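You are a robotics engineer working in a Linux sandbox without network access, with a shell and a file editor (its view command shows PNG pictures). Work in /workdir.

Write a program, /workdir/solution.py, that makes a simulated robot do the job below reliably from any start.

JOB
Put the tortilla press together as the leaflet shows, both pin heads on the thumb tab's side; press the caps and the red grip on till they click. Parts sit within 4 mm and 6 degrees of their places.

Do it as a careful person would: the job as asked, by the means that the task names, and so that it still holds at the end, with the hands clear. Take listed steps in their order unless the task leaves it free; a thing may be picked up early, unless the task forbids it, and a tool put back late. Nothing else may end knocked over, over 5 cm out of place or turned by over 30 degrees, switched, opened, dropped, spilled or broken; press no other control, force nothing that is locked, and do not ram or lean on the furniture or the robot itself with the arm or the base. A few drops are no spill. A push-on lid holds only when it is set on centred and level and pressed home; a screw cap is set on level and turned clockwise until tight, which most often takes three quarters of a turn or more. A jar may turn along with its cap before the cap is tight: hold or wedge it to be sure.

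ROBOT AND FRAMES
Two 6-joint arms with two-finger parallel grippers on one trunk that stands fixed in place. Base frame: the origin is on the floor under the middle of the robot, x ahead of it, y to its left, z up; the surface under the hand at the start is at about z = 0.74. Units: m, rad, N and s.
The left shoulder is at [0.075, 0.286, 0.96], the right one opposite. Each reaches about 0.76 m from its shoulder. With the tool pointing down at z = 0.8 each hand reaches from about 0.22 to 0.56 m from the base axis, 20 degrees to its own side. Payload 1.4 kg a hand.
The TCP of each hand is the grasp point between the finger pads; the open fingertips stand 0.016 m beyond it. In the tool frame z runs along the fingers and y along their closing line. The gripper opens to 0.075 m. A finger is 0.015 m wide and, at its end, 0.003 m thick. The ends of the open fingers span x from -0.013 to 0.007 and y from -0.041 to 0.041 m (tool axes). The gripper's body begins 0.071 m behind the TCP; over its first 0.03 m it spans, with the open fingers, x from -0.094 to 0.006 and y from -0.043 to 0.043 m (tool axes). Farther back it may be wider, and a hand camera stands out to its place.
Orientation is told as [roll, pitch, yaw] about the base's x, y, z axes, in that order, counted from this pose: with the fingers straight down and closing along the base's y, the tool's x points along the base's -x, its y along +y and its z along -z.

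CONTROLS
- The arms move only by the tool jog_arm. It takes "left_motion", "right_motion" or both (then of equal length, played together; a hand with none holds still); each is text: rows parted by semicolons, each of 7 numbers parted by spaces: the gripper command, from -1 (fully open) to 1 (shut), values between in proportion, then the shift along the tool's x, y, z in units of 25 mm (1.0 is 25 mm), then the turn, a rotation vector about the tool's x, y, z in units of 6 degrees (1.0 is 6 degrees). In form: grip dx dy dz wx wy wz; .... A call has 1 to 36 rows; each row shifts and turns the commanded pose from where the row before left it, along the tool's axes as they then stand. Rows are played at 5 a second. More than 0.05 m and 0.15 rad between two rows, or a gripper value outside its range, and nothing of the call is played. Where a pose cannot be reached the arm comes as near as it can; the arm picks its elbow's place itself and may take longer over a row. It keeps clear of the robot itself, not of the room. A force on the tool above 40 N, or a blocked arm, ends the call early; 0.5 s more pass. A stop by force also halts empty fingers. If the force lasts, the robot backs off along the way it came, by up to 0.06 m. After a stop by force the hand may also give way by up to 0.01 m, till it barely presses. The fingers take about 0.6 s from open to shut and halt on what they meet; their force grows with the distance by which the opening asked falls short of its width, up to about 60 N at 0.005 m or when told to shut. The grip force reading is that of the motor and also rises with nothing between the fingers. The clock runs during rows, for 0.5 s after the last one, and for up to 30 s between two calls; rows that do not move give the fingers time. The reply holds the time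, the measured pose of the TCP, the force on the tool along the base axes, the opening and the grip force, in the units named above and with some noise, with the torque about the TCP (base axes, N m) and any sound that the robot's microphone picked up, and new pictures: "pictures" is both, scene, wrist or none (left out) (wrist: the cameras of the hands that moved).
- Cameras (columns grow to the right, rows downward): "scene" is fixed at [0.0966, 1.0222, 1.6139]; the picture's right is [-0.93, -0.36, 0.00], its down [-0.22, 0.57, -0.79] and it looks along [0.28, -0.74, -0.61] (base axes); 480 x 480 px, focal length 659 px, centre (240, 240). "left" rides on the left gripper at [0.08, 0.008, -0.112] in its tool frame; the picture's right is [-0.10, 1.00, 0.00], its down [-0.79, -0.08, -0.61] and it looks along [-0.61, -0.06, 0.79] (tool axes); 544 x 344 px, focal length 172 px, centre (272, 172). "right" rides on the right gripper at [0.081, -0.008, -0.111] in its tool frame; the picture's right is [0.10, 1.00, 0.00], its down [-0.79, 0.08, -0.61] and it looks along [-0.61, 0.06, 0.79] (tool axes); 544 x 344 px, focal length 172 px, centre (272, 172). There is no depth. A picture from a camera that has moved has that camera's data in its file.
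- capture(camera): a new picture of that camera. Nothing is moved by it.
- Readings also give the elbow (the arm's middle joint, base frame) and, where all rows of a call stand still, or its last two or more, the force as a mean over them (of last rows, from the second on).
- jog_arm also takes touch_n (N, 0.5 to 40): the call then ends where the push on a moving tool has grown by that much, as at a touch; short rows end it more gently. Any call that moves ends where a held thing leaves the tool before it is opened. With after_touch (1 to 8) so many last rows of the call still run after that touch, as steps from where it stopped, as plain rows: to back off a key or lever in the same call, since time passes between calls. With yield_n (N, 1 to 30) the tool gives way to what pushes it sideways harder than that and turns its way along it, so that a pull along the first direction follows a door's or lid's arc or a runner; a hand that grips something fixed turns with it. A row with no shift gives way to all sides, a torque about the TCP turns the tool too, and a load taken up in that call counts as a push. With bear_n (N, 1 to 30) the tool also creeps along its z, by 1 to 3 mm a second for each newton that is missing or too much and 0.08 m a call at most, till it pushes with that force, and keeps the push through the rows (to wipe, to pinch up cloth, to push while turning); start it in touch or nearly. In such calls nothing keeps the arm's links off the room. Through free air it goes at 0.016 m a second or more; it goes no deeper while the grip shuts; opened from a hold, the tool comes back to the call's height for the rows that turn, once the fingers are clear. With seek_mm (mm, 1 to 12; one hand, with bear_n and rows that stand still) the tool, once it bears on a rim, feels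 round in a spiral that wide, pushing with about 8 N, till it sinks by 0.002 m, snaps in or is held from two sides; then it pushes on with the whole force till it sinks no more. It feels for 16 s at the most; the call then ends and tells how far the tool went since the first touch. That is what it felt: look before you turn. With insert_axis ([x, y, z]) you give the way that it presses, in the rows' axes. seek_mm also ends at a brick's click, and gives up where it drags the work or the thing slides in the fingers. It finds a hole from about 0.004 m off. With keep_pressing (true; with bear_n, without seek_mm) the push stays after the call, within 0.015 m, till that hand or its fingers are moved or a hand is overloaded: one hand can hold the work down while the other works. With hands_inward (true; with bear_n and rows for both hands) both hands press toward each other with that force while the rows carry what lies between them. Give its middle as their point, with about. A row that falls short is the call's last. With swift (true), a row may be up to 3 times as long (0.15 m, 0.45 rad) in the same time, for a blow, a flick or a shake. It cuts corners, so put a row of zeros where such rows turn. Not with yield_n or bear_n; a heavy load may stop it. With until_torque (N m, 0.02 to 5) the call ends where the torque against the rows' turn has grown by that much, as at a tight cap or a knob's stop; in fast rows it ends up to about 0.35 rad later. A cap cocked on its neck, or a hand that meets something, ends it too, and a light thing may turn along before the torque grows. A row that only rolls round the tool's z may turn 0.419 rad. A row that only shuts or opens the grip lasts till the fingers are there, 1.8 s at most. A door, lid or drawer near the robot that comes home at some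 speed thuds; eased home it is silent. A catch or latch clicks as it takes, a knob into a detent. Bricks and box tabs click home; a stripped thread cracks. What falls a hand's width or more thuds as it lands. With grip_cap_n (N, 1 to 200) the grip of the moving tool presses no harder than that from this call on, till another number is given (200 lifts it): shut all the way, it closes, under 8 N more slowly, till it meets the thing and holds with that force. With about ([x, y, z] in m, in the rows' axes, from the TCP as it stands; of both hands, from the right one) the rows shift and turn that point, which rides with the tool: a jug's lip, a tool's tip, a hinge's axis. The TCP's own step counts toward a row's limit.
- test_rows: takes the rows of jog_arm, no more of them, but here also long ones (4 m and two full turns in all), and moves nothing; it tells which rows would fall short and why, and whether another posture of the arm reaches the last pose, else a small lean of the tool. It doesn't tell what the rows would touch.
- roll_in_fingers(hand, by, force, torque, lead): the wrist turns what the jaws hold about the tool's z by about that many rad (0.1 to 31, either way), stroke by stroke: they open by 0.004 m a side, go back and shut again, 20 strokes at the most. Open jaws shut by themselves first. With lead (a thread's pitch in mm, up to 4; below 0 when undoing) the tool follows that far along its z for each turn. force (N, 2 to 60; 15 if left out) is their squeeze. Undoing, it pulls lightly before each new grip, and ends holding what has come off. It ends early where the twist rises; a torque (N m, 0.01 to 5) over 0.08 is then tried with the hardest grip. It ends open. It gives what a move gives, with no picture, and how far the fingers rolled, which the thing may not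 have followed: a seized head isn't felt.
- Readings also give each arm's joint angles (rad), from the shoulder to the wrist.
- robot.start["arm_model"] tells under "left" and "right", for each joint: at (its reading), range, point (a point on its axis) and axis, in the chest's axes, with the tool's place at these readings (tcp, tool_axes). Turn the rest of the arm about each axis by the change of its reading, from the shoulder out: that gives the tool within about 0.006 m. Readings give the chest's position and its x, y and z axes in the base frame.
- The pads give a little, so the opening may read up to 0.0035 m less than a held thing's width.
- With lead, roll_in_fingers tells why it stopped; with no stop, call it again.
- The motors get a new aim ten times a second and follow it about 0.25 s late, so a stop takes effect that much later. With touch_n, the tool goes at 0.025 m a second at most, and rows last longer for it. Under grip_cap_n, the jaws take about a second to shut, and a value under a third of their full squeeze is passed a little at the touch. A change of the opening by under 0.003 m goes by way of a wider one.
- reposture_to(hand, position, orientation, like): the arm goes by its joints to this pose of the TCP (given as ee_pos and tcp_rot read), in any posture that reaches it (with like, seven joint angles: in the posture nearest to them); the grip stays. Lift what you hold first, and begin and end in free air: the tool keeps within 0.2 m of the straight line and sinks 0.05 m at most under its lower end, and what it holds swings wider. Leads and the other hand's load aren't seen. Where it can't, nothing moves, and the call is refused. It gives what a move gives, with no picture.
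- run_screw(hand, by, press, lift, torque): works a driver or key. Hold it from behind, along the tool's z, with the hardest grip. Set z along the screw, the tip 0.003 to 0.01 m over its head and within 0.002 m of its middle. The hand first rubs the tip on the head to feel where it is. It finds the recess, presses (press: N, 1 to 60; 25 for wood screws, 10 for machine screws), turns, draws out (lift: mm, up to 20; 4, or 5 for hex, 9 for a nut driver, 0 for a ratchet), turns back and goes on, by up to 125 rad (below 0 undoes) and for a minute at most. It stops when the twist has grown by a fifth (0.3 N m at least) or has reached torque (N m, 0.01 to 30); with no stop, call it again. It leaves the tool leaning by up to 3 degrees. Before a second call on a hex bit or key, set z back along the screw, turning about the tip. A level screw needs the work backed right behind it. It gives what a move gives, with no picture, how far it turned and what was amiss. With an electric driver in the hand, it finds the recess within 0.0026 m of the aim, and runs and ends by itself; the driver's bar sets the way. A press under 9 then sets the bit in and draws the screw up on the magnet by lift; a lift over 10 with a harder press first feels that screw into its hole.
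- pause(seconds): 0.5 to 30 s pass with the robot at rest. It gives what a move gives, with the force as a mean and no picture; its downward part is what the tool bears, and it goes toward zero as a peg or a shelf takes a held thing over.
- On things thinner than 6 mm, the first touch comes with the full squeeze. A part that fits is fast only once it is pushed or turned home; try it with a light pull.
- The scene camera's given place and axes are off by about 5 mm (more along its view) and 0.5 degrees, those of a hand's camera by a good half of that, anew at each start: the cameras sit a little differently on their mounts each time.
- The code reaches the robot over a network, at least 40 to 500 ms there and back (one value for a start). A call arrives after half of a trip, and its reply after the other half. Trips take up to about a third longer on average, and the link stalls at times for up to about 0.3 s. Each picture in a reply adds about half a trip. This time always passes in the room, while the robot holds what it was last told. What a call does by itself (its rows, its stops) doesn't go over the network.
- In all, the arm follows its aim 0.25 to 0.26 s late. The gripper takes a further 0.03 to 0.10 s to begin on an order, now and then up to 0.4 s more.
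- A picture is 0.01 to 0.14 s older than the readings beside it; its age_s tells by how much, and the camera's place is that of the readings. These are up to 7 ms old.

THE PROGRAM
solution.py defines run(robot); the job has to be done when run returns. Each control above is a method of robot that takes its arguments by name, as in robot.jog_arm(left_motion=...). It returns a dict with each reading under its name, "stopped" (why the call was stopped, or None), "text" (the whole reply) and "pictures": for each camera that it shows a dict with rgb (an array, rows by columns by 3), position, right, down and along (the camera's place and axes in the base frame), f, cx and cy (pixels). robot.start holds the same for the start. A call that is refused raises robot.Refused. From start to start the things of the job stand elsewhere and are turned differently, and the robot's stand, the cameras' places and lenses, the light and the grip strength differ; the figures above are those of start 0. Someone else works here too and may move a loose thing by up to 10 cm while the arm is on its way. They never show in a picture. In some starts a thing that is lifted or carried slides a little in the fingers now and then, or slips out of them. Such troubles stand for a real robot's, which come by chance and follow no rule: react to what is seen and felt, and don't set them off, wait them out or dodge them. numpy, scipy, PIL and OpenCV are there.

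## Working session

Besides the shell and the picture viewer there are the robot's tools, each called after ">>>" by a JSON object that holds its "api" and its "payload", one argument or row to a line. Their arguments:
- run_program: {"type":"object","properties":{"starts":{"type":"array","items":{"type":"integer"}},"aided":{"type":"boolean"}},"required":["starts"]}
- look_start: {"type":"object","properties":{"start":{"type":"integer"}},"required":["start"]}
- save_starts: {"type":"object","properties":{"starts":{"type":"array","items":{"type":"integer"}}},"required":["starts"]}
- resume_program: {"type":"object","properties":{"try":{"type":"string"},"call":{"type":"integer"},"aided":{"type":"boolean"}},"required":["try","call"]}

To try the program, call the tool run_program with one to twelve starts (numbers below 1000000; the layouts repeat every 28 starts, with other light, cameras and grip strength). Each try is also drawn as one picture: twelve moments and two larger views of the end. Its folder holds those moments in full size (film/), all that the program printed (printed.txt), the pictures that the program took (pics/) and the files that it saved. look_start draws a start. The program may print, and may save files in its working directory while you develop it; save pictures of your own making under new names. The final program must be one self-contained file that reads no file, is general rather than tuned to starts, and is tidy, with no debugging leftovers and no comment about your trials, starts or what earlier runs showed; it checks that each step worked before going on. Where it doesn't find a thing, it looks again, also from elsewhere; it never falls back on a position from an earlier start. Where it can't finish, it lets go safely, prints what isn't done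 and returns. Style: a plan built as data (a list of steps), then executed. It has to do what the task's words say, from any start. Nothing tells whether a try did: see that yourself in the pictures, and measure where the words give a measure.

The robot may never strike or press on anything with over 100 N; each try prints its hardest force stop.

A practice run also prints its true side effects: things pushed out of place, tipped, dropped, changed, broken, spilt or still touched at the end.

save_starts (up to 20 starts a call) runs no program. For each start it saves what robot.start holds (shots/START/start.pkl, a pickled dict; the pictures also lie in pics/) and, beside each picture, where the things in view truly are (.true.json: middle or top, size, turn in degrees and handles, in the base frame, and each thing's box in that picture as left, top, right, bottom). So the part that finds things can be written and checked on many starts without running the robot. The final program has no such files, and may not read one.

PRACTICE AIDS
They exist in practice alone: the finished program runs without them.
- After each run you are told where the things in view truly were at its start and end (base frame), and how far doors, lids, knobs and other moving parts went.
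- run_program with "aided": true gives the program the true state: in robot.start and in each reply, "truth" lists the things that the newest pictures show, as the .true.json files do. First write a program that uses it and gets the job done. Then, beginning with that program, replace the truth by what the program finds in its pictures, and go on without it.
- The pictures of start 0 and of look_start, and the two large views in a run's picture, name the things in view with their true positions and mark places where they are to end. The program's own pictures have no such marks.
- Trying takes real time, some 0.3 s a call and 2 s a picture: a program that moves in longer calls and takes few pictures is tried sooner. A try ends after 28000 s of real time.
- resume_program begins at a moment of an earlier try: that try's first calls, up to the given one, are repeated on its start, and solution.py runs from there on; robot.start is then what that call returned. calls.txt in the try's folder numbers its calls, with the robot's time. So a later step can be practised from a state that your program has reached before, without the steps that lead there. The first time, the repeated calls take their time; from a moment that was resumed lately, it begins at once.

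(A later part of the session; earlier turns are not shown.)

View /tmp/a.png

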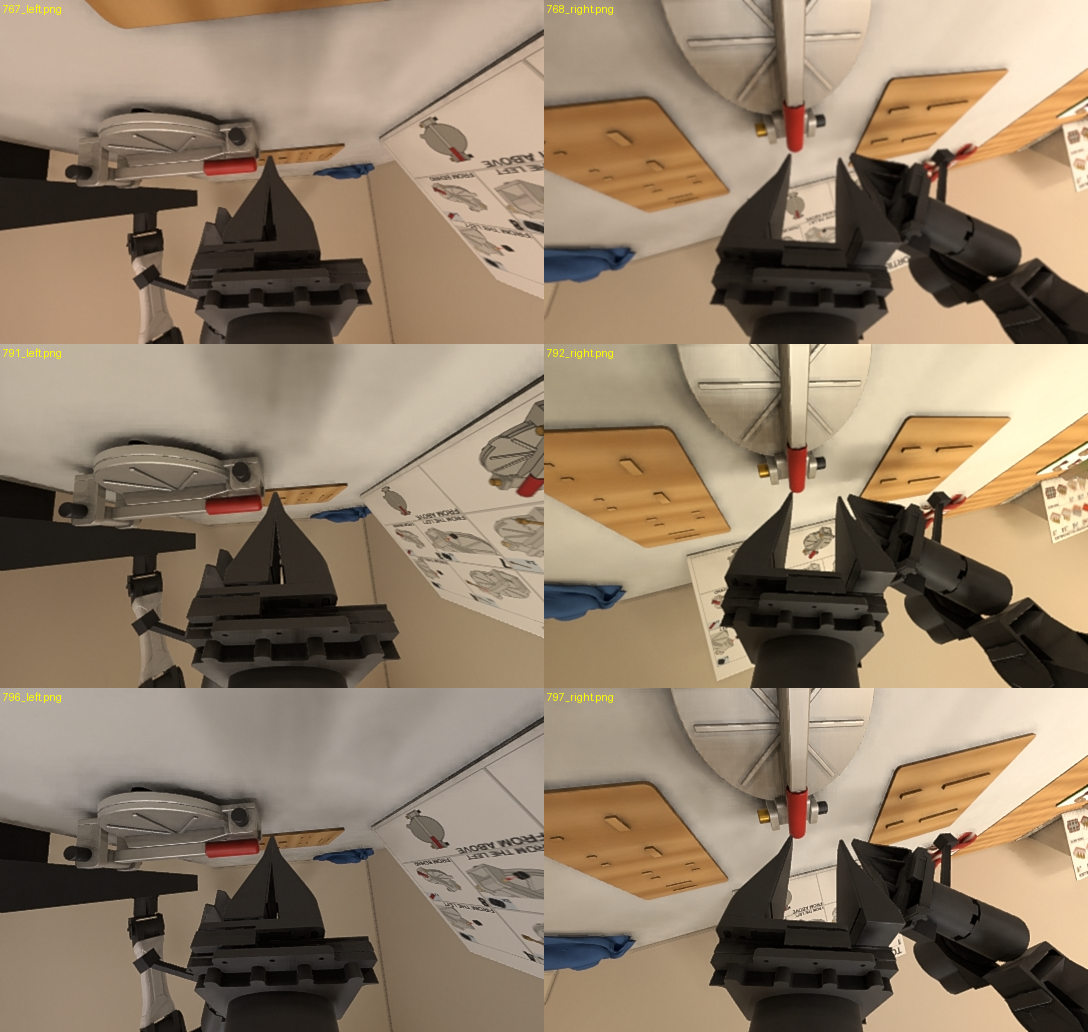

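```bash
cd /workdir && sed -n 1,480p solution.py
```

```text
"""Puts the tortilla press together as its leaflet shows.

Every part has an edge model. A Kalman filter fits these models to the pictures and so keeps the
poses of the parts and the true poses of the hands. The job is a list of steps (PLAN); each step
steers by the pictures, checks its result and tries again where it has to.
"""
from collections import Counter, namedtuple
from itertools import product

import cv2
import numpy as np
from scipy.spatial import ConvexHull
from scipy.spatial.transform import Rotation

MM = 0.001
DEG = np.pi / 180
TABLE = 0.74
UP = np.array([0.0, 0.0, 1.0])
HANDS = ("left", "right")
SIDE = {"left": 1, "right": -1}


class Trouble(Exception):
    """A step did not work as it should."""


class NotSeen(Trouble):
    def __init__(self, name):
        super().__init__(f"the {name} does not show where it was")
        self.name = name


class Slipped(Trouble):
    def __init__(self, hand, name):
        super().__init__(f"the {name} has slipped out of the {hand} hand")
        self.hand, self.name = hand, name


class Askew(Trouble):
    def __init__(self, name):
        super().__init__(f"the {name} has slid in the fingers")


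class Stuck(Trouble):
    def __init__(self, name, way):
        super().__init__(f"the {name} sticks {way:.0f} mm before its place")
        self.name, self.way = name, way


class Crowded(Trouble):
    def __init__(self, hand):
        super().__init__(f"the other arm is in the {hand} arm's way")
        self.hand = hand


# ---------------------------------------------------------------- poses

def turn(vector):
    return Rotation.from_rotvec(vector).as_matrix()


def turn_of(R):
    return Rotation.from_matrix(R).as_rotvec()


def pose(p=(0, 0, 0), R=np.eye(3)):
    T = np.eye(4)
    T[:3, :3], T[:3, 3] = R, p
    return T


def shift(x=0.0, y=0.0, z=0.0):
    return pose((x, y, z))


def spin(x=0.0, y=0.0, z=0.0):
    return pose(R=turn([x, y, z]))


def twist(v):
    return pose(v[:3], turn(v[3:]))


def twist_of(T):
    return np.r_[T[:3, 3], turn_of(T[:3, :3])]


def inv(T):
    return pose(-T[:3, :3].T @ T[:3, 3], T[:3, :3].T)


def apply(T, points):
    return np.asarray(points) @ T[:3, :3].T + T[:3, 3]


def adjoint(T):
    A = np.zeros((6, 6))
    A[:3, :3] = A[3:, 3:] = T[:3, :3]
    A[:3, 3:] = np.cross(T[:3, 3], T[:3, :3].T).T
    return A


def between(A, B, t):
    return A @ twist(t * twist_of(inv(A) @ B))


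def heading(T):
    return np.arctan2(T[1, 0], T[0, 0])


def norm(v):
    return np.linalg.norm(v, axis=-1)


FINGERS_DOWN = spin(y=np.pi)


def tool_turn(roll, pitch, yaw):
    return spin(z=yaw) @ spin(y=pitch) @ spin(x=roll) @ FINGERS_DOWN


def mm(x=0.0, y=0.0, z=0.0):
    return shift(x * MM, y * MM, z * MM)


def degrees(x=0.0, y=0.0, z=0.0):
    return spin(x * DEG, y * DEG, z * DEG)


def tool_at(x, y, z, roll=0.0, pitch=0.0, yaw=0.0):
    """A pose of the tool, in mm and degrees."""
    return mm(x, y, z) @ tool_turn(roll * DEG, pitch * DEG, yaw * DEG)


def levelled(T):
    return shift(*T[:3, 3]) @ spin(z=heading(T))


# ---------------------------------------------------------------- shapes (in mm)

def circle(radius, n, centre=(0, 0)):
    a = np.arange(n) * 2 * np.pi / n
    return np.c_[np.cos(a), np.sin(a)] * radius + centre


def oblong(u0, u1, v0, v1, rounding=0):
    """A rectangle whose corners, counted from (u1, v1) anticlockwise, may be rounded."""
    outline = []
    corners = ((u1, v1, 1, 1), (u0, v1, -1, 1), (u0, v0, -1, -1), (u1, v0, 1, -1))
    for k, ((u, v, su, sv), r) in enumerate(zip(corners, np.broadcast_to(rounding, 4))):
        a = (k + np.linspace(0, 1, 5 if r else 1)) * np.pi / 2
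        outline.append(np.c_[u + r * (np.cos(a) - su), v + r * (np.sin(a) - sv)])
    return np.vstack(outline)


def lift_out(axis, outline, level):
    order = {"x": [2, 0, 1], "y": [0, 2, 1], "z": [0, 1, 2]}[axis]
    return np.c_[outline, np.full(len(outline), float(level))][:, order]


def prism(axis, outline, low, high, yaw=0, sharp=(True, True)):
    """A convex outline drawn out along an axis: its edges and its bounding planes.

    An edge is (start, end, normal of one face, normal of the other, whether it shows as a crease).
    """
    outline = np.asarray(outline, float)
    R = turn([0, 0, yaw * DEG])
    run = np.roll(outline, -1, 0) - outline
    N = lift_out(axis, np.c_[run[:, 1], -run[:, 0]] / norm(run)[:, None], 0) @ R.T
    along = lift_out(axis, [[0, 0]], 1)[0] @ R.T
    A, B = (lift_out(axis, outline, level) @ R.T * MM for level in (low, high))
    edges = []
    for i in range(len(outline)):
        edges += [(A[i - 1], A[i], N[i - 1], -along, sharp[0]), (B[i - 1], B[i], N[i - 1], along, sharp[1]),
                  (A[i], B[i], N[i - 1], N[i], N[i - 1] @ N[i] < 0.8)]
    return edges, [np.r_[np.c_[N, (N * A).sum(1)], [[*along, high * MM], [*-along, -low * MM]]]]


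def mouth(radius, centre, y, facing):
    """The rim of a bore along y."""
    P = lift_out("y", circle(radius, 16, centre), y) * MM
    normal = np.array([0.0, facing, 0.0])
    return [(P[i - 1], P[i], normal, normal, True) for i in range(16)], []


def hidden_by(solids, eye, points):
    rays, hidden = points - eye, np.zeros(len(points), bool)
    for s in solids:
        rate = rays @ s[:, :3].T
        t = (s[:, 3] - 0.2 * MM - s[:, :3] @ eye) / np.where(np.abs(rate) < 1e-12, 1e-12, rate)
        hidden |= np.where(rate < 0, t, 0).max(1).clip(0) < np.where(rate >= 0, t, 1).min(1).clip(max=1)
    return hidden


class Shape:
    """Points along the edges of a thing, its solids, the match that proves it, and where its colour must show."""

    def __init__(self, pieces, step, sure, colour=None, probes=()):
        a, b, n1, n2, crease = map(np.array, zip(*[e for edges, _ in pieces for e in edges]))
        self.solids = [s for _, solids in pieces for s in solids]
        length = norm(b - a)
        count = np.maximum(1, np.round(length / (step * MM))).astype(int)
        i = np.repeat(np.arange(len(a)), count)
        t = np.concatenate([(np.arange(c) + 0.5) / c for c in count])
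        self.points, self.spans = a[i] + (b - a)[i] * t[:, None], ((b - a) / count[:, None])[i]
        self.n1, self.n2, self.crease = n1[i], n2[i], crease[i]
        self.sure, self.colour, self.probes = sure, colour, np.array(probes, float) * MM
        self.middle, self.length = self.points.mean(0), np.ptp(self.points, axis=0).max()

    def edges_facing(self, eye):
        view = eye - self.points
        view /= norm(view)[:, None]
        f1, f2 = (view * self.n1).sum(1), (view * self.n2).sum(1)
        return np.flatnonzero(((f1 > 0) != (f2 > 0)) | (self.crease & (f1 > 0.08) & (f2 > 0.08)))


# The base's frame lies on the table under the plate's middle; x runs to the lid's hinge, y to the caps.
EAR_IN, EAR_OUT = 21.2, 30.7
HINGE, PIVOT = (97.6, 30.0), (-97.1, 56.4)


def base_shape():
    pieces = [prism("z", circle(80, 96), 10.6, 19.5), prism("z", oblong(-113.1, 114.5, -EAR_OUT, EAR_OUT), 8.4, 16.3),
              prism("z", oblong(110.8, 114.5, -EAR_IN, EAR_IN), 16.3, 27.3)]
    for low, high in ((-EAR_OUT, -EAR_IN), (EAR_IN, EAR_OUT)):
        for x0, x1, top, hole in ((-113.1, -81.2, 71.2, PIVOT), (82, 114.5, 44.7, HINGE)):
            pieces += [prism("y", oblong(x0, x1, 16.3, top, [6.6, 6.6, 0, 0]), low, high),
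                       mouth(4.5, hole, low, -1), mouth(4.5, hole, high, 1)]
    return Shape(pieces, 2, 0.6)


def lid_shape():
    knuckle = np.r_[oblong(77, 108.8, 0, 21.4, 5.5)[:9], [(72.5, 7), (72.5, 0.6)], oblong(77, 108.8, 0, 21.4, 5.5)[15:]]
    pieces = [prism("z", circle(80, 96), 0.6, 7.3), prism("y", knuckle, -20.3, 20.3),
              prism("y", [(77, 7.3), (77, 15.5), (41.8, 24.7), (-64.2, 24.7), (-74.2, 7.3)], -7.3, 7.3),
              prism("z", oblong(79, 99.8, -11, 11, [6, 0, 0, 6]), 2.5, 7.3, yaw=-125)]
    pieces += [prism("z", oblong(12, 72.5, -1.5, 1.5), 7.3, 8.5, yaw=a, sharp=(False, False))
               for a in (-135, -90, -45, 45, 90, 135)]
    return Shape(pieces + [mouth(4.4, (97.2, 9.9), s * 20.3, s) for s in (-1, 1)], 2, 0.58)


def lever_shape():
    pieces = [prism("y", oblong(-12, 12, -11, 11, 5.5), -20.3, 20.3), prism("x", oblong(-7.5, 7.5, -10.1, 5.2), 12, 140.2),
              prism("x", circle(5.4, 24, (0, -1.2)), 140.2, 194.4)]
    return Shape(pieces + [mouth(4.3, (0, 0), s * 20.3, s) for s in (-1, 1)], 1.5, 0.63)


# The small parts lie along y: a pin from its head, a cap and the grip from their open ends.
SHAPES = {
    "base": base_shape(), "lid": lid_shape(), "lever": lever_shape(),
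    "pin": Shape([prism("y", circle(8.9, 24), 0, 12), prism("y", circle(3.9, 16), 12, 85.6, sharp=(True, False))],
                 1, 0.5, "brass", [(x, y, 0) for x in (-6, 6) for y in (3, 9)] + [(0, y, 0) for y in range(17, 85, 11)]),
    "cap": Shape([prism("y", circle(8.8, 24), 0, 15, sharp=(False, False))],
                 1, 0.76, "black", [(x, y, 0) for x in (-4, 4) for y in (4, 12)]),
    "grip": Shape([prism("y", circle(10.8, 24), 0, 67, sharp=(True, False)), mouth(6.3, (0, 0), 0, -1)],
                  1, 0.65, "red", [(x, y, 0) for x in (-5, 5) for y in (6, 25, 45, 62)]),
}

# The beam that carries the shoulders: x and z of its front top edge, and a solid that covers it with a little to spare.
BEAM_EDGE = np.array([163, 855])
BEAM = prism("y", oblong(0, BEAM_EDGE[0] + 12, 795, BEAM_EDGE[1] + 8), -400, 400)[1]

# A finger in the tool's frame, as (x, distance from its inner face, z).
FINGER_BACK = [(5, 3.9, 14), (5, 4.7, 10), (5, 6.6, 0), (5, 8.6, -10), (5, 12.7, -20), (5, 17, -30), (5, 21, -40), (5, 24.5, -50)]
FINGER_FRONT = [(-3, 0, 14), (-8.5, 0, 8), (-14, 0, 2), (-18.5, 0, -4.6), (-27, 0, -17.6), (-35, 0, -29.7)]


def finger_points(points, side, gap):
    return np.array(points, float) * [MM, side * MM, MM] + [0, side * gap / 2, 0]


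def hand_solids(gap):
    """Convex solids that cover the gripper, with a little to spare."""
    tip = [(7, -3.5, 17), (-5, -3.5, 16), (7, 5, 17), (-5, 5, 16)]
    knee = [(8, -3.5, -10), (-24, -3.5, -10), (8, 10, -10), (-24, 4, -10)]
    root = [(8, -3.5, -72), (-62, -3.5, -72), (8, 33, -72), (8, 28, -52), (-62, 8, -72)]
    hulls = [finger_points(part, side, gap) for side in (-1, 1) for part in (tip + knee, knee + root)]
    for x0, x1, y, z0, z1 in ((-94, 8, 44, -105, -64), (-76, -12, 32, -200, -105)):
        hulls.append(np.array([(x, s * y, z) for x in (x0, x1) for s in (-1, 1) for z in (z0, z1)]) * MM)
    return [ConvexHull(points).equations * [1, 1, 1, -1] for points in hulls]


# ---------------------------------------------------------------- pictures

class Picture:
    """One camera picture with the edge and colour maps that the fits read."""

    def __init__(self, camera, data):
        self.camera, self.rgb, self.f = camera, data["rgb"], data["f"]
        self.centre = np.array([data["cx"], data["cy"]]) - 0.5
        self.size = np.array(self.rgb.shape[1::-1])
        axes = Rotation.from_matrix(np.c_[data["right"], data["down"], data["along"]]).as_matrix()
        self.given_pose = pose(data["position"], axes)
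        self.smooth = cv2.GaussianBlur(self.rgb.astype(np.float32), (0, 0), 0.5)
        self.maps = {}

    def project(self, points):
        return points[..., :2] / np.maximum(points[..., 2:], 1e-3) * self.f + self.centre

    def shows(self, points):
        at = self.project(points)
        return (points[..., 2] > 0.02) & (at > 3).all(-1) & (at < self.size - 4).all(-1)

    def cell(self, at):
        """Row and column of the pixels nearest to these places."""
        at = np.clip(np.rint(at).astype(int), 0, self.size - 1)
        return at[..., 1], at[..., 0]

    def edgelets(self, points, spans):
        """Place, normal and length in the picture of short edge pieces given in the camera's frame."""
        at = self.project(points)
        run = self.project(points + spans) - at
        length = norm(run) + 1e-9
        return at, np.c_[-run[:, 1], run[:, 0]] / length[:, None], np.minimum(length, 5)

    def edge_map(self, spread):
        """For each of twelve directions, how near (within `spread` pixels) an edge of it lies."""
        if not self.maps.get(0):
            log = cv2.GaussianBlur(np.log(self.smooth + 20), (0, 0), 0.7)
            gx, gy = cv2.Sobel(log, -1, 1, 0, scale=1 / 8), cv2.Sobel(log, -1, 0, 1, scale=1 / 8)
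            a, b = (gx * gx - gy * gy).mean(2), 2 * (gx * gy).mean(2)
            angle, steep = 0.5 * np.arctan2(b, a), np.sqrt(np.hypot(a, b))
            X, Y = np.meshgrid(*(np.arange(n, dtype=np.float32) for n in self.size))
            near = {k: cv2.remap(steep, X + k * np.cos(angle), Y + k * np.sin(angle), cv2.INTER_LINEAR) for k in (-2, -1, 1, 2)}
            peak = (steep - np.minimum(near[2], near[-2])).clip(0) * (steep >= np.maximum(near[1], near[-1]))
            edge = peak ** 2 / (peak ** 2 + 0.012 ** 2)
            self.maps[0] = [(edge * np.exp(-(np.sin(angle - k * np.pi / 12) / 0.27) ** 2)).astype(np.float32) for k in range(12)]
        if spread not in self.maps:
            disc = cv2.getStructuringElement(cv2.MORPH_ELLIPSE, (2 * spread + 1,) * 2)
            self.maps[spread] = np.array([cv2.GaussianBlur(cv2.dilate(m, disc), (0, 0), 0.8 * spread) for m in self.maps[0]])
        return self.maps[spread]

    def edge_score(self, at, normals, spread):
        direction = np.rint(np.arctan2(normals[:, 1], normals[:, 0]) * 12 / np.pi).astype(int) % 12
        return self.edge_map(spread)[(direction, *self.cell(at))].mean(-1)

    def colour_map(self, colour):
        if colour not in self.maps:
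            pixels = self.smooth[::4, ::4].reshape(-1, 3) + 1
            pale = pixels[(pixels.min(1) > 0.55 * pixels.max(1)) & (pixels.sum(1) > np.median(pixels.sum(1)))]
            white = np.median(pale, 0) if len(pale) > 50 else np.full(3, 190.0)
            r, g, b = np.moveaxis((self.smooth + 2) / white, 2, 0)
            yellow = cv2.GaussianBlur((2 * g - r - b) / (r + g + b + 0.3), (0, 0), 0.8).clip(0, 0.25)
            around = cv2.medianBlur((1000 * yellow).astype(np.uint8), 51).clip(25, 70) / 1000
            shares = {"red": (g < 0.55 * r) & (b > 0.7 * g) & (r > 0.25), "black": (r < 0.42) & (g < 0.42) & (b > 0.65 * r),
                      "brass": ((yellow - around - 0.015) / 0.04).clip(0, 1)}
            self.maps.update({name: cv2.dilate(share.astype(np.float32), np.ones((3, 3))) for name, share in shares.items()})
        return self.maps[colour]

    def nearest_edges(self, at, normals, tolerance):
        """How far along its normal each place lies from the likeliest edge, and how clear that edge is."""
        s = np.arange(-3 * tolerance - 1.5, 3 * tolerance + 1.6, 0.5)
        profile = 0
        for k in (-1, 0, 1):
            q = (at + k * normals[:, ::-1] * [1, -1])[:, None] + normals[:, None] * s[:, None]
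            profile = profile + cv2.remap(self.smooth, q.astype(np.float32), None, cv2.INTER_CUBIC,
                                          borderMode=cv2.BORDER_REPLICATE) / 3
        steep = np.sqrt((((profile[:, 2:] - profile[:, :-2]) / (profile.mean(1, keepdims=True) + 20)) ** 2).mean(2))
        a, b, c = steep[:, :-2], steep[:, 1:-1], steep[:, 2:]
        is_peak = (b > a) & (b >= c)
        offset = np.where(is_peak, s[2:-2] + 0.25 * (a - c) / np.minimum(a - 2 * b + c, -1e-9), 0)
        clear = is_peak * b ** 2 / (b ** 2 + 0.02 ** 2)
        merit = clear * (b / steep.max(1, keepdims=True).clip(1e-6)) ** 0.7 * np.exp(-0.5 * (offset / (1.5 * tolerance)) ** 2)
        best = np.arange(len(at)), merit.argmax(1)
        return offset[best], clear[best]

    def motion(self, A, points):
        """How the pictures of a thing's points move with a twist of the thing; A is its pose in the camera."""
        seen = apply(A, points)
        rate = np.zeros((len(points), 2, 3))
        rate[:, 0, 0] = rate[:, 1, 1] = 1
        rate[:, :, 2] = -seen[:, :2] / seen[:, 2:]
        rate = (rate * (self.f / seen[:, 2])[:, None, None]) @ A[:3, :3]
        return np.concatenate([rate, np.cross(points[:, None], rate)], 2)

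    def edge_equations(self, A, points, spans, tolerance):
        """Normal equations for the twist that lays a thing's edges on the picture's, and the share that matches."""
        seen = apply(A, points)
        at, normals, length = self.edgelets(seen, spans @ A[:3, :3].T)
        blur = np.hypot(0.75, 0.35 * MM * self.f / seen[:, 2].clip(0.04))
        offset, clear = self.nearest_edges(at, normals, tolerance * np.median(blur) / 0.8)
        J = np.einsum("ni,nij->nj", normals, self.motion(A, points))
        weight = 0.3 * length * clear / blur ** 2 / (1 + (offset / (blur * tolerance)) ** 2) ** 2
        match = np.average(clear * np.exp(-0.5 * (offset / blur) ** 2), weights=length)
        return J.T @ (J * weight[:, None]), J.T @ (weight * offset), match


def nominal_mount(hand):
    vector = {"left": [-0.4965, -0.5476, 1.602], "right": [-0.5334, -0.484, 1.4157]}[hand]
    return pose([0.08, 0.008 * SIDE[hand], -0.1113], turn(vector))


def true_mount(picture, gap):
    """The camera's pose in the tool's frame, from the outline of the fingers; None if it does not show."""
    points, spans = [], []
    for outline in (FINGER_BACK, FINGER_FRONT):
        for side in (-1, 1):
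            P = finger_points(outline, side, gap)
            for a, b in zip(P, P[1:]):
                points += [a + (b - a) * t for t in (0.1, 0.3, 0.5, 0.7, 0.9)]
                spans += [(b - a) / 5] * 5
    points, spans, nominal = np.array(points), np.array(spans), inv(nominal_mount(picture.camera))
    at, normals, _ = picture.edgelets(apply(nominal, points), spans @ nominal[:3, :3].T)
    grid = np.stack(np.meshgrid(*[np.arange(-8, 9) * MM] * 3), -1).reshape(-1, 3)
    score = picture.edge_score(at + np.einsum("nij,gj->gni", picture.motion(nominal, points)[:, :, :3], grid), normals, 1)
    x = np.r_[grid[np.argmax(score - (norm(grid) / 0.03) ** 2)], 0, 0, 0]
    prior = np.diag(1 / np.array([3 * MM] * 3 + [0.2 * DEG] * 3) ** 2)
    for tolerance in (1.5, 1, 1, 1):
        H, b, match = picture.edge_equations(nominal @ twist(x), points, spans, tolerance)
        x += np.linalg.solve(H + prior, b - prior @ x)
    return inv(nominal @ twist(x)) if match > 0.7 else None


# ---------------------------------------------------------------- what is known of the world

def spread_of(x, y, z, roll, pitch, yaw):
    """The root of a pose's covariance, from deviations in mm and degrees."""
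    return np.diag([x * MM, y * MM, z * MM, roll * DEG, pitch * DEG, yaw * DEG])


def fading(A, B):
    """The share of a hand's own pose error that stays the same from one pose to another."""
    way = twist_of(inv(A) @ B)
    return np.exp(-(norm(way[:3]) / 0.35) ** 2 - (norm(way[3:]) / 1.2) ** 2)


# Where a thing is looked for: within a way and a turn of a pose.
Scope = namedtuple("Scope", "pose way turn")


class Frame:
    """A pose, given in its parent's frame, with six places in the filter's state for its error."""

    def __init__(self, index, shape=None):
        self.slot, self.shape = slice(6 * index, 6 * index + 6), shape
        self.local, self.parent, self.known, self.freedom = np.eye(4), None, False, np.zeros((6, 6))


class World:
    """A Kalman filter over the poses of the things, the hands and the joints' offsets."""

    FIT_SPREAD = spread_of(0.15, 0.15, 0.15, 0.1, 0.1, 0.1)
    HAND_SPREAD = spread_of(4, 4, 4, 0.9, 0.9, 0.9)
    GOOD_MATCH = 0.45

    def __init__(self, things):
        names = [*HANDS, *(hand + " joints" for hand in HANDS), *things]
        self.frames = {name: Frame(i, SHAPES[things[name]] if name in things else None) for i, name in enumerate(names)}
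        self.things = list(things)
        self.x, self.P = np.zeros(6 * len(names)), np.zeros((6 * len(names),) * 2)
        self.mount = {hand: nominal_mount(hand) for hand in HANDS}
        self.joint_map, self.gripper, self.last_seen, self.usual = {}, {}, {}, {}
        self.rng = np.random.default_rng(0)
        for hand in HANDS:
            self.loosen(hand, self.HAND_SPREAD)
            self.loosen(hand + " joints", np.diag([0.7, 2, 3, 3.5, 1.5, 1.7]) * DEG)

    def loosen(self, name, spread):
        slot = self.frames[name].slot
        self.P[slot, slot] += spread @ spread.T

    def put(self, name, T, spread, parent=None):
        """Sets a thing's pose (given in the room) anew; the spread also tells how it may move there later."""
        frame = self.frames[name]
        frame.local, frame.parent, frame.known = inv(self.pose(parent)) @ T if parent else T, parent, True
        self.x[frame.slot] = self.P[frame.slot] = self.P[:, frame.slot] = 0
        frame.freedom = spread
        self.loosen(name, spread)

    def knows(self, name):
        frame = self.frames[name]
        return frame.known and (frame.parent not in self.things or self.knows(frame.parent))

    def middle(self, name):
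        return apply(self.pose(name), self.frames[name].shape.middle)

    def hand_moved(self, hand, reading, joint_map, gap):
        self.frames[hand].local, self.joint_map[hand], self.gripper[hand] = reading, joint_map, hand_solids(gap)
        self.last_seen.setdefault(hand, reading)
```

```bash
cd /workdir && sed -n 481,960p solution.py
```

```text
    def catch_up(self):
        """The part of a hand's error that joint offsets do not explain fades with the way that it has gone."""
        for hand in HANDS:
            frame, before = self.frames[hand], self.last_seen[hand]
            keep, play = fading(before, frame.local), min(1.0, norm(before[:3, 3] - frame.local[:3, 3]) / 0.001)
            self.x[frame.slot] *= keep
            self.P[frame.slot] *= keep
            self.P[:, frame.slot] *= keep
            self.loosen(hand, self.HAND_SPREAD * np.sqrt(1 - keep ** 2 + 0.15 * play ** 2))
            self.last_seen[hand] = frame.local

    def error(self, name):
        frame = self.frames[name]
        if name not in HANDS:
            return self.x[frame.slot]
        offsets = self.x[self.frames[name + " joints"].slot]
        return self.x[frame.slot] * fading(self.last_seen[name], frame.local) + self.joint_map[name] @ offsets

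    def pose(self, name, within=None):
        frame = self.frames[name]
        T = frame.local @ twist(self.error(name))
        T = self.pose(frame.parent) @ T if frame.parent else T
        return inv(self.pose(within)) @ T if within else T

    def camera(self, hand):
        return self.pose(hand) @ self.mount[hand]

    def sway(self, name):
        """How a frame's pose moves with the state, as a twist in the room's axes."""
        frame, A = self.frames[name], adjoint(self.pose(name))
        J = self.sway(frame.parent) if frame.parent else np.zeros((6, len(self.x)))
        J[:, frame.slot] += A
        if name in HANDS:
            J[:, self.frames[name + " joints"].slot] += A @ self.joint_map[name]
        return J

    def relative_sway(self, name, other):
        return adjoint(inv(self.pose(name))) @ (self.sway(name) - self.sway(other))

    def assume(self, rate, error, deviation):
        """Takes as measured that a figure, which moves with the state at this rate, is zero."""
        gain = self.P @ rate / (rate @ self.P @ rate + deviation ** 2)
        self.x, self.P = self.x - gain * error, self.P - np.outer(gain, rate @ self.P)

    def trust_position(self, hand):
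        """The joints' offsets turn a hand by degrees, but leave its TCP near to where it is read."""
        for row in self.joint_map[hand][:3]:
            rate = np.zeros(len(self.x))
            rate[self.frames[hand + " joints"].slot] = row
            self.assume(rate, rate @ self.x, 7 * MM)

    def solids(self):
        hands = [(hand, self.gripper[hand]) for hand in HANDS]
        return hands + [(name, self.frames[name].shape.solids) for name in self.things if self.knows(name)]

    def unhidden(self, picture, name, points, inner=False):
        """Which of a thing's points nothing known hides from the camera; the thing itself does not hide inner ones."""
        camera, T = self.camera(picture.camera), self.pose(name)
        i = np.flatnonzero(picture.shows(apply(inv(camera) @ T, points)) & ~hidden_by(BEAM, camera[:3, 3], apply(T, points)))
        for other, solids in self.solids():
            if not (inner and other == name):
                into = inv(self.pose(other))
                i = i[~hidden_by(solids, apply(into, camera[:3, 3]), apply(into @ T, points[i]))]
        return i

    def in_view(self, picture, name):
        """The edge points of a thing that the camera sees, and their spans."""
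        shape = self.frames[name].shape
        i = shape.edges_facing(apply(inv(self.pose(name)), self.camera(picture.camera)[:3, 3]))
        i = i[self.unhidden(picture, name, shape.points[i])]
        return shape.points[i], shape.spans[i]

    def _views(self, picture, names):
        """For each thing of which enough is in view: its edge points, their spans and their length in pixels."""
        views = {}
        for name in names:
            points, spans = self.in_view(picture, name)
            A = inv(self.camera(picture.camera)) @ self.pose(name)
            length = picture.edgelets(apply(A, points), spans @ A[:3, :3].T)[2]
            if length.sum() > 16:
                views[name] = points, spans, length
        return views

    def _rough_fit(self, picture, names, prior_state):
        """Searches the few directions of the state that move the edges most, from coarse to fine."""
        views = self._views(picture, names)
        if not views:
            return
        values, vectors = np.linalg.eigh(self.P)
        root = vectors * np.sqrt(values.clip(0))
        share = min(1.0, 220 / sum(len(points) for points, _, _ in views.values()))
        parts = []
        for name, (points, spans, length) in views.items():
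            i = self.rng.choice(len(points), max(6, int(share * len(points))), p=length / length.sum())
            A = inv(self.camera(picture.camera)) @ self.pose(name)
            parts.append((*picture.edgelets(apply(A, points[i]), spans[i] @ A[:3, :3].T)[:2],
                          picture.motion(A, points[i]) @ self.relative_sway(name, picture.camera)))
        at, normals, motion = map(np.concatenate, zip(*parts))
        _, size, modes = np.linalg.svd((motion @ root).reshape(2 * len(at), -1) / np.sqrt(len(at)), full_matrices=False)
        if size[0] < 0.8:
            return
        size, modes = size[:8].clip(1e-3), root @ modes[:8].T
        at, motion = at + motion @ (prior_state - self.x), (motion @ modes).reshape(2 * len(at), -1)
        tries = self.rng.normal(size=(3000 if size[0] > 4 else 600, len(size))) * 1.2
        for spread in [s for s in (8, 8, 5, 5, 3, 3, 2, 2, 1, 1, 1) if s <= max(1, 0.6 * size[0])]:
            score = picture.edge_score(at + (tries @ motion.T).reshape(len(tries), -1, 2), normals, spread)
            best = tries[np.argsort(0.004 * (tries ** 2).sum(1) - score)[:50]]
            a, b, c = best[self.rng.integers(0, 50, (3, 800))]
            tries = np.r_[best, a + 0.5 * (b - c) + self.rng.normal(size=a.shape) * np.minimum(0.4 * spread / size, 0.3)]
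        self.x = prior_state + modes @ best[0]

    def _fine_fit(self, pictures, names, prior_state, tolerances):
        """The iterated Kalman update; gives the matching share of each thing's edges in each picture, and the covariance."""
        views, matches, gain = [], {}, self.P
        for k, tolerance in enumerate(tolerances):
            if k in (0, 2):
                views = [(picture, *view) for picture in pictures for view in self._views(picture, names[picture]).items()]
            information, pull, matches = np.zeros_like(self.P), np.zeros_like(self.x), {}
            for picture, name, (points, spans, _) in views:
                A = inv(self.camera(picture.camera)) @ self.pose(name)
                H, b, matches[picture, name] = picture.edge_equations(A, points, spans, tolerance)
                J = self.relative_sway(name, picture.camera)
                soften = J.T @ np.linalg.inv(np.eye(6) + H @ self.FIT_SPREAD ** 2)
                information += soften @ H @ J
                pull += soften @ b
            gain = np.linalg.solve(np.eye(len(self.x)) + self.P @ information, self.P)
            self.x = prior_state + gain @ (pull + information @ (self.x - prior_state))
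        return matches, (gain + gain.T) / 2

    def _fit_one(self, picture, names):
        """Updates the state from those of the things that match a picture; gives the match of each in view."""
        prior_state, result = self.x.copy(), {}
        while names:
            for _ in range(2):
                self._rough_fit(picture, names, prior_state)
            matches, P = self._fine_fit([picture], {picture: names}, prior_state, (2, 1.4, 1, 1))
            result.update(matches)
            if matches and min(matches.values()) >= self.GOOD_MATCH:
                self.P = P
                break
            self.x = prior_state.copy()
            names = [key[1] for key in matches if key != min(matches, key=matches.get)]
        return result

    def fit(self, pictures, names):
        """Fits things to pictures that were taken together, one after the other and then all at once."""
        self.catch_up()
        prior_state, prior_spread, result = self.x.copy(), self.P.copy(), {}
        for picture in pictures:
            result.update(self._fit_one(picture, [name for name in names if self.knows(name)]))
        if len(pictures) > 1:
            good = {picture: [name for name in names if result.get((picture, name), 0) >= self.GOOD_MATCH] for picture in pictures}
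            self.P = prior_spread
            matches, self.P = self._fine_fit(pictures, good, prior_state, (1.2, 1))
            result.update(matches)
        return result

    def company(self, wanted):
        """These things, the parts that are on them, and the loose things that lie near those of them that are loose."""
        loose = [name for name in self.things if self.frames[name].parent is None and name != "base"]
        return [name for name in self.things if name in wanted or self.frames[name].parent in wanted or name in loose
                and any(norm(self.middle(name) - self.middle(other)) < 0.13 for other in wanted if other in loose)]

    def observe(self, pictures, wanted):
        """Fits things, if need be on the guess that they have moved; gives those that should show but do not."""
        self.catch_up()
        before, best = (self.x.copy(), self.P.copy()), None
        expected = {name for picture in pictures for name, view in self._views(picture, wanted).items() if view[2].sum() > 30}
        for doubt, order in ((0, 1), (1.5, -1), (4, 1)):
            self.x, self.P = before[0].copy(), before[1].copy()
            for name in wanted:
                self.loosen(name, doubt * self.frames[name].freedom)
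            fitted = {(picture, name): match * min(1, self.colour_share(picture, name) / 0.3)
                      for (picture, name), match in self.fit(pictures[::order], self.company(wanted)).items()}
            matches = {key: match for key, match in fitted.items() if key[1] in wanted}
            merit = sum(match for match in matches.values() if match >= self.GOOD_MATCH)
            if best is None or merit > best[0] + 0.06:
                best = merit, matches, fitted, self.x, self.P
            if all(match > min(self.usual.get((picture.camera, name), 0.8) - 0.04, 0.8) for (picture, name), match in best[1].items()):
                break
            if doubt and all(match >= self.frames[name].shape.sure for (_, name), match in best[1].items()):
                break
        _, matches, fitted, self.x, self.P = best
        self.usual.update({(picture.camera, name): match for (picture, name), match in matches.items()})
        shown = {name for (_, name), match in fitted.items() if match > np.clip(self.frames[name].shape.sure - 0.1, self.GOOD_MATCH, 0.55)}
        shown |= {self.frames[name].parent for name in shown if not self.frames[name].shape.colour}
        return [name for name in wanted if name in expected - shown]

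    def confirm(self, picture, name, T, spread, parent):
        """Tells whether a thing shows near a guessed pose; if so, it is known there from now on."""
        self.catch_up()
        frame, before = self.frames[name], (self.x.copy(), self.P.copy())
        self.put(name, T, spread, parent)
        self.usual.pop((picture.camera, name), None)
        self.observe([picture], [name])
        frame.known = self.usual.get((picture.camera, name), 0) > frame.shape.sure
        if not frame.known:
            self.x, self.P = before
        return frame.known

    def _is_free(self, name, middles):
        """For places of a thing's middle, whether no other thing of its kind is known to lie there."""
        shape, free = self.frames[name].shape, np.ones(len(middles), bool)
        for other in self.things:
            if other != name and self.knows(other) and self.frames[other].shape is shape:
                free &= norm(middles[:, None] - apply(self.pose(other), shape.probes)).min(1) > 0.016
        return free

    def _candidates(self, picture, name, rest, scope):
        """For each patch of the table below the camera and each yaw: the best match of edges and colour, and its pose."""
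        shape, camera = self.frames[name].shape, self.camera(picture.camera)
        into, tile, radius, found = inv(camera), 0.1, 0.23 if shape.colour else 0.3, []
        for corner in np.stack(np.meshgrid(*[np.arange(-4, 5) * tile] * 2), -1).reshape(-1, 2):
            middle = np.r_[camera[:2, 3] + corner, TABLE + rest[2, 3]]
            if norm(corner - [0.1, 0]) > radius or norm(middle[:2] - scope.pose[:2, 3]) > scope.way:
                continue
            steps = np.arange(-tile / 2, tile / 2, 3 * MM if shape.colour else 4 * MM)
            grid = np.stack(np.meshgrid(steps, steps, [0.0]), -1).reshape(-1, 3)
            grid = grid[picture.shows(apply(into, middle + grid))]
            for hand in HANDS:
                back = inv(self.pose(hand))
                grid = grid[~hidden_by(self.gripper[hand], apply(back, camera[:3, 3]), apply(back, middle + grid))]
            for yaw in heading(scope.pose) + np.arange(-scope.turn, scope.turn, min(8 * DEG, 0.01 / shape.length)):
                T = shift(*middle[:2], TABLE) @ spin(z=yaw) @ rest
                A, offsets, bonus = into @ T, grid, 0
                if shape.colour:
                    probes = apply(A, shape.probes) + (grid @ into[:3, :3].T)[:, None]
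                    bonus = picture.colour_map(shape.colour)[picture.cell(picture.project(probes))].mean(1)
                    likely = (bonus > 0.4) & self._is_free(name, grid + apply(T, shape.middle))
                    offsets, bonus = grid[likely], bonus[likely]
                if len(offsets) == 0:
                    continue
                eye = inv(A)[:3, 3]
                i = self.rng.permutation(shape.edges_facing(eye))[:200]
                i = i[~hidden_by(shape.solids, eye, shape.points[i])]
                points = apply(A, shape.points[i])
                normals = picture.edgelets(points, shape.spans[i] @ A[:3, :3].T)[1]
                at = picture.project(points + (offsets @ into[:3, :3].T)[:, None])
                score = picture.edge_score(at, normals, 2) + 0.5 * bonus
                found.append((score.max(), shift(*offsets[score.argmax()]) @ T))
        return found

    def colour_share(self, picture, name):
        """The share of what is in view of a thing that has its colour."""
        shape, A = self.frames[name].shape, inv(self.camera(picture.camera)) @ self.pose(name)
        probes = shape.probes[self.unhidden(picture, name, shape.probes, inner=True)] if shape.colour else []
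        if len(probes) == 0:
            return 1.0
        return picture.colour_map(shape.colour)[picture.cell(picture.project(apply(A, probes)))].mean()

    def _put_as_seen(self, picture, name, T, spread):
        """Sets a thing's pose so that its place in the picture is known, but not its place in the room."""
        self.put(name, T, spread + spread_of(60, 60, 0, 0, 0, 15))
        motion = picture.motion(inv(self.camera(picture.camera)) @ T, self.frames[name].shape.points[::7]).reshape(-1, 6)
        J = self.relative_sway(name, picture.camera)
        information = J.T @ (motion.T @ motion / len(motion) / 2 ** 2) @ J
        self.P = np.linalg.solve(np.eye(len(self.x)) + self.P @ information, self.P)

    def find(self, picture, name, rests, scope, spread):
        """Searches a picture for a thing that rests at one of these heights and tilts; tells whether it was found."""
        self.catch_up()
        frame, before, tried, results = self.frames[name], (self.x.copy(), self.P.copy()), [], []
        candidates = [item for rest in rests for item in self._candidates(picture, name, rest, scope)]
        for _, T in sorted(candidates, key=lambda item: -item[0]):
            if any(norm(twist_of(inv(T) @ other) * [1, 1, 1, 0.02, 0.05, 0.05]) < 0.02 for other in tried):
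                continue
            tried.append(T)
            self._put_as_seen(picture, name, T, spread)
            match, T_fitted = self.fit([picture], [name]).get((picture, name), 0), self.pose(name)
            whole = len(self.in_view(picture, name)[0]) / len(frame.shape.edges_facing(
                apply(inv(T_fitted), self.camera(picture.camera)[:3, 3])))
            match *= min(1, whole / 0.5) * min(1, self.colour_share(picture, name) / 0.7)
            results.append((match * self._is_free(name, apply(T_fitted, [frame.shape.middle]))[0], T, self.x, self.P))
            self.x, self.P = before[0].copy(), before[1].copy()
            if len(tried) == 3 + 2 * len(rests):
                break
        match, *state = max(results, key=lambda result: result[0], default=[0])
        frame.known, frame.freedom = match > frame.shape.sure + 0.01 * (len(rests) - 1), spread  # more guesses, more chance fits
        if frame.known:
            frame.local, self.x, self.P = state
            self.loosen(name, 0.5 * spread)
        return frame.known


# ---------------------------------------------------------------- arms

class Arm:
    """One arm: its kinematics, its newest readings and the joint angles that it was last told."""

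    JOINTS = [0, 1, 3, 4, 5, 6]
    BACKLASH = np.array([2.5, 0.8, 0, 0, 1, 1]) * 0.001  # how far each link may trail its motor
    PLAY = np.array([4.5, 20, 12, 9.5, 11, 9.5]) * 0.001 + BACKLASH  # how far it trails its aim, with friction
    STIFFNESS = np.array([80, 80, 80, 16, 11, 10.0])  # N m per rad
    ELBOW = 2  # a nearly straight arm swings far from its readings unless this joint moves slowly

    def __init__(self, start, hand):
        model, chest = start["arm_model"][hand], np.array(start["chest position"])
        self.zero, limits, points, axes = (np.array(model[key])[self.JOINTS] for key in ("at", "range", "point", "axis"))
        self.hand, self.points, self.axes = hand, points + chest, axes / norm(axes)[:, None]
        self.low, self.high = limits[:, 0] + [0.1, 0.1, 0.5, 0.06, 0.1, 0.06], limits[:, 1] - 0.06
        self.tool = pose(model["tcp"] + chest, Rotation.from_matrix(np.transpose(model["tool_axes"])).as_matrix())
        self.motors, self.slack = self.zero, np.zeros(6)
        self.read(start)
        self.tool_in_camera = inv(Picture(hand, start["pictures"][hand]).given_pose) @ self.reading
        self.aim, self.aim_known, self.lead, self.grip = self.q.copy(), False, np.zeros(6), -1.0
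        self.weight, self.weight_point = 0.0, np.zeros(3)

    def read(self, reply):
        value = {key[len(self.hand) + 1:]: reply[key] for key in reply if key.startswith(self.hand + "_")}
        self.reading = shift(*value["ee_pos"]) @ tool_turn(*value["tcp_rot"])
        motors = np.array(value["joint angles"])[self.JOINTS]
        self.slack = (self.slack + self.motors - motors).clip(-self.BACKLASH, self.BACKLASH)
        self.motors, self.q, self.gap = motors, motors + self.slack, value["finger_gap"]

    def forward(self, q):
        """The tool's pose, and its twist (in its own axes) for a turn of each joint."""
        T, screws = np.eye(4), []
        for point, axis, R in zip(self.points, self.axes, turn(self.axes * (q - self.zero)[:, None])):
            direction = T[:3, :3] @ axis
            screws.append(np.r_[np.cross(apply(T, point), direction), direction])
            T = T @ pose(point - R @ point, R)
        T = T @ self.tool
        return T, adjoint(inv(T)) @ np.transpose(screws)

    def inverse(self, goal, q=None, offsets=0.0):
        """The joint readings for a pose, or None where it is out of reach. Offsets are what the readings lack."""
        q, weight = self.zero if q is None else q, np.array([1, 1, 1, 0.2, 0.2, 0.2])
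        low, high = np.minimum(self.low, self.q - 0.02), np.maximum(self.high, self.q + 0.02)
        for _ in range(40):
            T, J = self.forward(q + offsets)
            error, J = twist_of(inv(T) @ goal) * weight, J * weight[:, None]
            if norm(error) < 0.02 * MM:
                return q
            step = J.T @ np.linalg.solve(J @ J.T + 2e-5 * np.eye(6), error)
            q = np.clip(q + step * min(1, 0.4 / np.abs(step).max()), low, high)
        return None

    def stretch(self):
        """How far (mm) the aim leads the tool."""
        return norm(self.forward(self.aim)[0][:3, 3] - self.forward(self.q)[0][:3, 3]) / MM

    def give(self, force, point):
        """How far the aims must lead the joints for a force (in the room's axes) at a point of the tool."""
        T, J = self.forward(self.q)
        force = T[:3, :3].T @ force
        return J.T @ np.r_[force, np.cross(point, force)] / self.STIFFNESS

    def aims_along(self, path, push=0.0, share=1.0):
        """Aims that make the joints follow a path: where one turns back, its aim crosses the friction's play.

        They stay so near to the path that a hand that is held up presses with little more than `push` N.
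        """
        aims, first, borne = [], self.lead, self.give(self.weight * UP, self.weight_point)
        room = 1.8 * self.PLAY + 0.006 + push * norm(self.forward(self.q)[1][:3].T) / self.STIFFNESS + 0.4 * np.abs(borne)
        for before, q in zip([self.q, *path], path):
            self.lead = (self.lead + (q - before) / 0.0008).clip(-1, 1)
            aims.append(q + (self.aim - self.q + share * (self.lead - first) * self.PLAY).clip(borne - room, borne + room))
        return aims

    def in_short_steps(self, aims):
        """The aims, with more put between those that lie too far apart for one row."""
        short = []
        for a, b in zip([self.aim, *aims], aims):
            way = twist_of(inv(self.forward(a)[0]) @ self.forward(b)[0])
            pace = 0.01 + 0.4 * max(0, min(a[self.ELBOW], b[self.ELBOW]) - 35 * DEG) ** 2
            count = int(max(norm(way[:3]) / 0.042, norm(way[3:]) / 0.13, abs(b - a)[self.ELBOW] / pace)) + 1
            short += [a + (b - a) * (k + 1) / count for k in range(count)]
        return short

    def rows(self, aims):
        poses = [self.forward(q)[0] for q in (self.aim, *aims)]
        steps = [twist_of(inv(a) @ b) / np.repeat([25 * MM, 6 * DEG], 3) for a, b in zip(poses, poses[1:])]
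        return ";".join(" ".join("%.4f" % v for v in (self.grip, *step)) for step in steps)


# What a hand holds: the part, the fingers' gap, and the part's pose in the tool's frame when it was taken.
Hold = namedtuple("Hold", "name gap pose")


class Rig:
    """The robot and what it knows: moves to true poses, grips and looks."""

    SAFE_HEIGHT = TABLE + 0.14
    LEASH = 70  # mm; an aim that leads the tool by more may be drawn in by the robot without a word

    def __init__(self, robot, things):
        self.robot, self.world, self.clicks = robot, World(things), 0
        self.arms = {hand: Arm(robot.start, hand) for hand in HANDS}
        self.held, self.mounts = {}, {hand: [] for hand in HANDS}
        self.take(robot.start)
        for hand in HANDS:
            self.world.trust_position(hand)
            self.calibrate(Picture(hand, robot.start["pictures"][hand]))

    def take(self, reply):
        for hand, arm in self.arms.items():
            arm.read(reply)
            self.moved(hand)
        self.listen(reply)
        return reply

    def listen(self, reply):
        self.clicks += any("heard" in line and ("snap" in line or "click" in line) for line in reply["text"].splitlines())

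    def moved(self, hand):
        arm = self.arms[hand]
        joint_map = arm.forward(arm.q)[1]
        self.world.hand_moved(hand, arm.reading @ twist(joint_map @ arm.slack), joint_map, arm.gap)

    # ---- seeing

    def calibrate(self, picture):
        mount = true_mount(picture, self.arms[picture.camera].gap)
        if mount is not None:
            nominal = nominal_mount(picture.camera)
            self.mounts[picture.camera].append(twist_of(inv(nominal) @ mount))
            self.world.mount[picture.camera] = nominal @ twist(np.median(self.mounts[picture.camera], 0))

    def picture(self, hand):
        reply = self.robot.capture(camera=hand)
        self.listen(reply)
        picture = Picture(hand, reply["pictures"][hand])
        self.arms[hand].reading = picture.given_pose @ self.arms[hand].tool_in_camera
        self.moved(hand)
        return picture

    def look(self, hands, *names):
        """Takes a picture with each of the hands; each of the things has to show in one of them, unless it is hidden."""
        missing = self.world.observe([self.picture(hand) for hand in hands], names)
        if missing:
            raise NotSeen(missing[0])
        for hand, hold in self.held.items():
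            slide = twist_of(self.world.pose(hold.name, hand) @ inv(hold.pose))
            if norm(slide[:3]) > 20 * MM or norm(slide[3:]) > 15 * DEG:
                raise Askew(hold.name)

    # ---- moving

    def joints_for(self, hand, goal, q=None):
        """The joint angles at which the hand is expected to be truly at a pose, or None."""
        arm, world = self.arms[hand], self.world
        offsets = world.x[world.frames[hand + " joints"].slot]
        here = arm.forward(arm.q + offsets)[0]
        rest = twist_of(inv(here) @ world.pose(hand)) * fading(here, goal)
        return arm.inverse(goal @ inv(twist(rest)), q, offsets)

    def can_stand(self, hand, goal, bend=55):
        """Whether the hand reaches a pose with its elbow bent by so many degrees and its camera clear of the beam."""
        camera, q = (goal @ self.world.mount[hand])[[0, 2], 3], self.joints_for(hand, goal)
        return norm((camera - BEAM_EDGE * MM).clip(0)) > 36 * MM and q is not None and q[Arm.ELBOW] > bend * DEG

    def reach(self, hand, goal, q=None):
        q = self.joints_for(hand, goal, q)
        if q is None:
            raise Trouble(f"the {hand} hand does not reach there")
        return q

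    def reposture(self, hand, goal):
        """A move by the joints through free air, after which the robot's aim is known exactly."""
        arm, q = self.arms[hand], self.reach(hand, goal)
        T = arm.forward(q)[0]
        orientation = Rotation.from_matrix((T @ inv(FINGERS_DOWN))[:3, :3]).as_euler("xyz")
        lead = ((q - arm.q) / 0.05).clip(-1, 1)
        self.take(self.robot.reposture_to(hand=hand, position=T[:3, 3].tolist(), orientation=orientation.tolist(),
                                          like=np.insert(q, 2, 0).tolist()))
        arm.aim, arm.lead, arm.aim_known = q, lead, True
        self.play(hand, [q] * 2)

    def play(self, hand, aims):
        """Sends aims to the robot as rows, and checks that they were played and that nothing was lost."""
        arm = self.arms[hand]
        aims = arm.in_short_steps(aims)
        for k in range(0, len(aims), 36):
            reply = self.take(self.robot.jog_arm(**{hand + "_motion": arm.rows(aims[k:k + 36])}, pictures="none"))
            arm.aim, cut_short = aims[k:k + 36][-1], reply["stopped"] or "out of reach" in reply["text"]
            arm.aim_known &= not cut_short and arm.stretch() < self.LEASH
            if reply["stopped"]:
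                for either in self.arms.values():
                    either.aim, either.lead, either.aim_known = either.motors, np.zeros(6), False
            elif cut_short:
```

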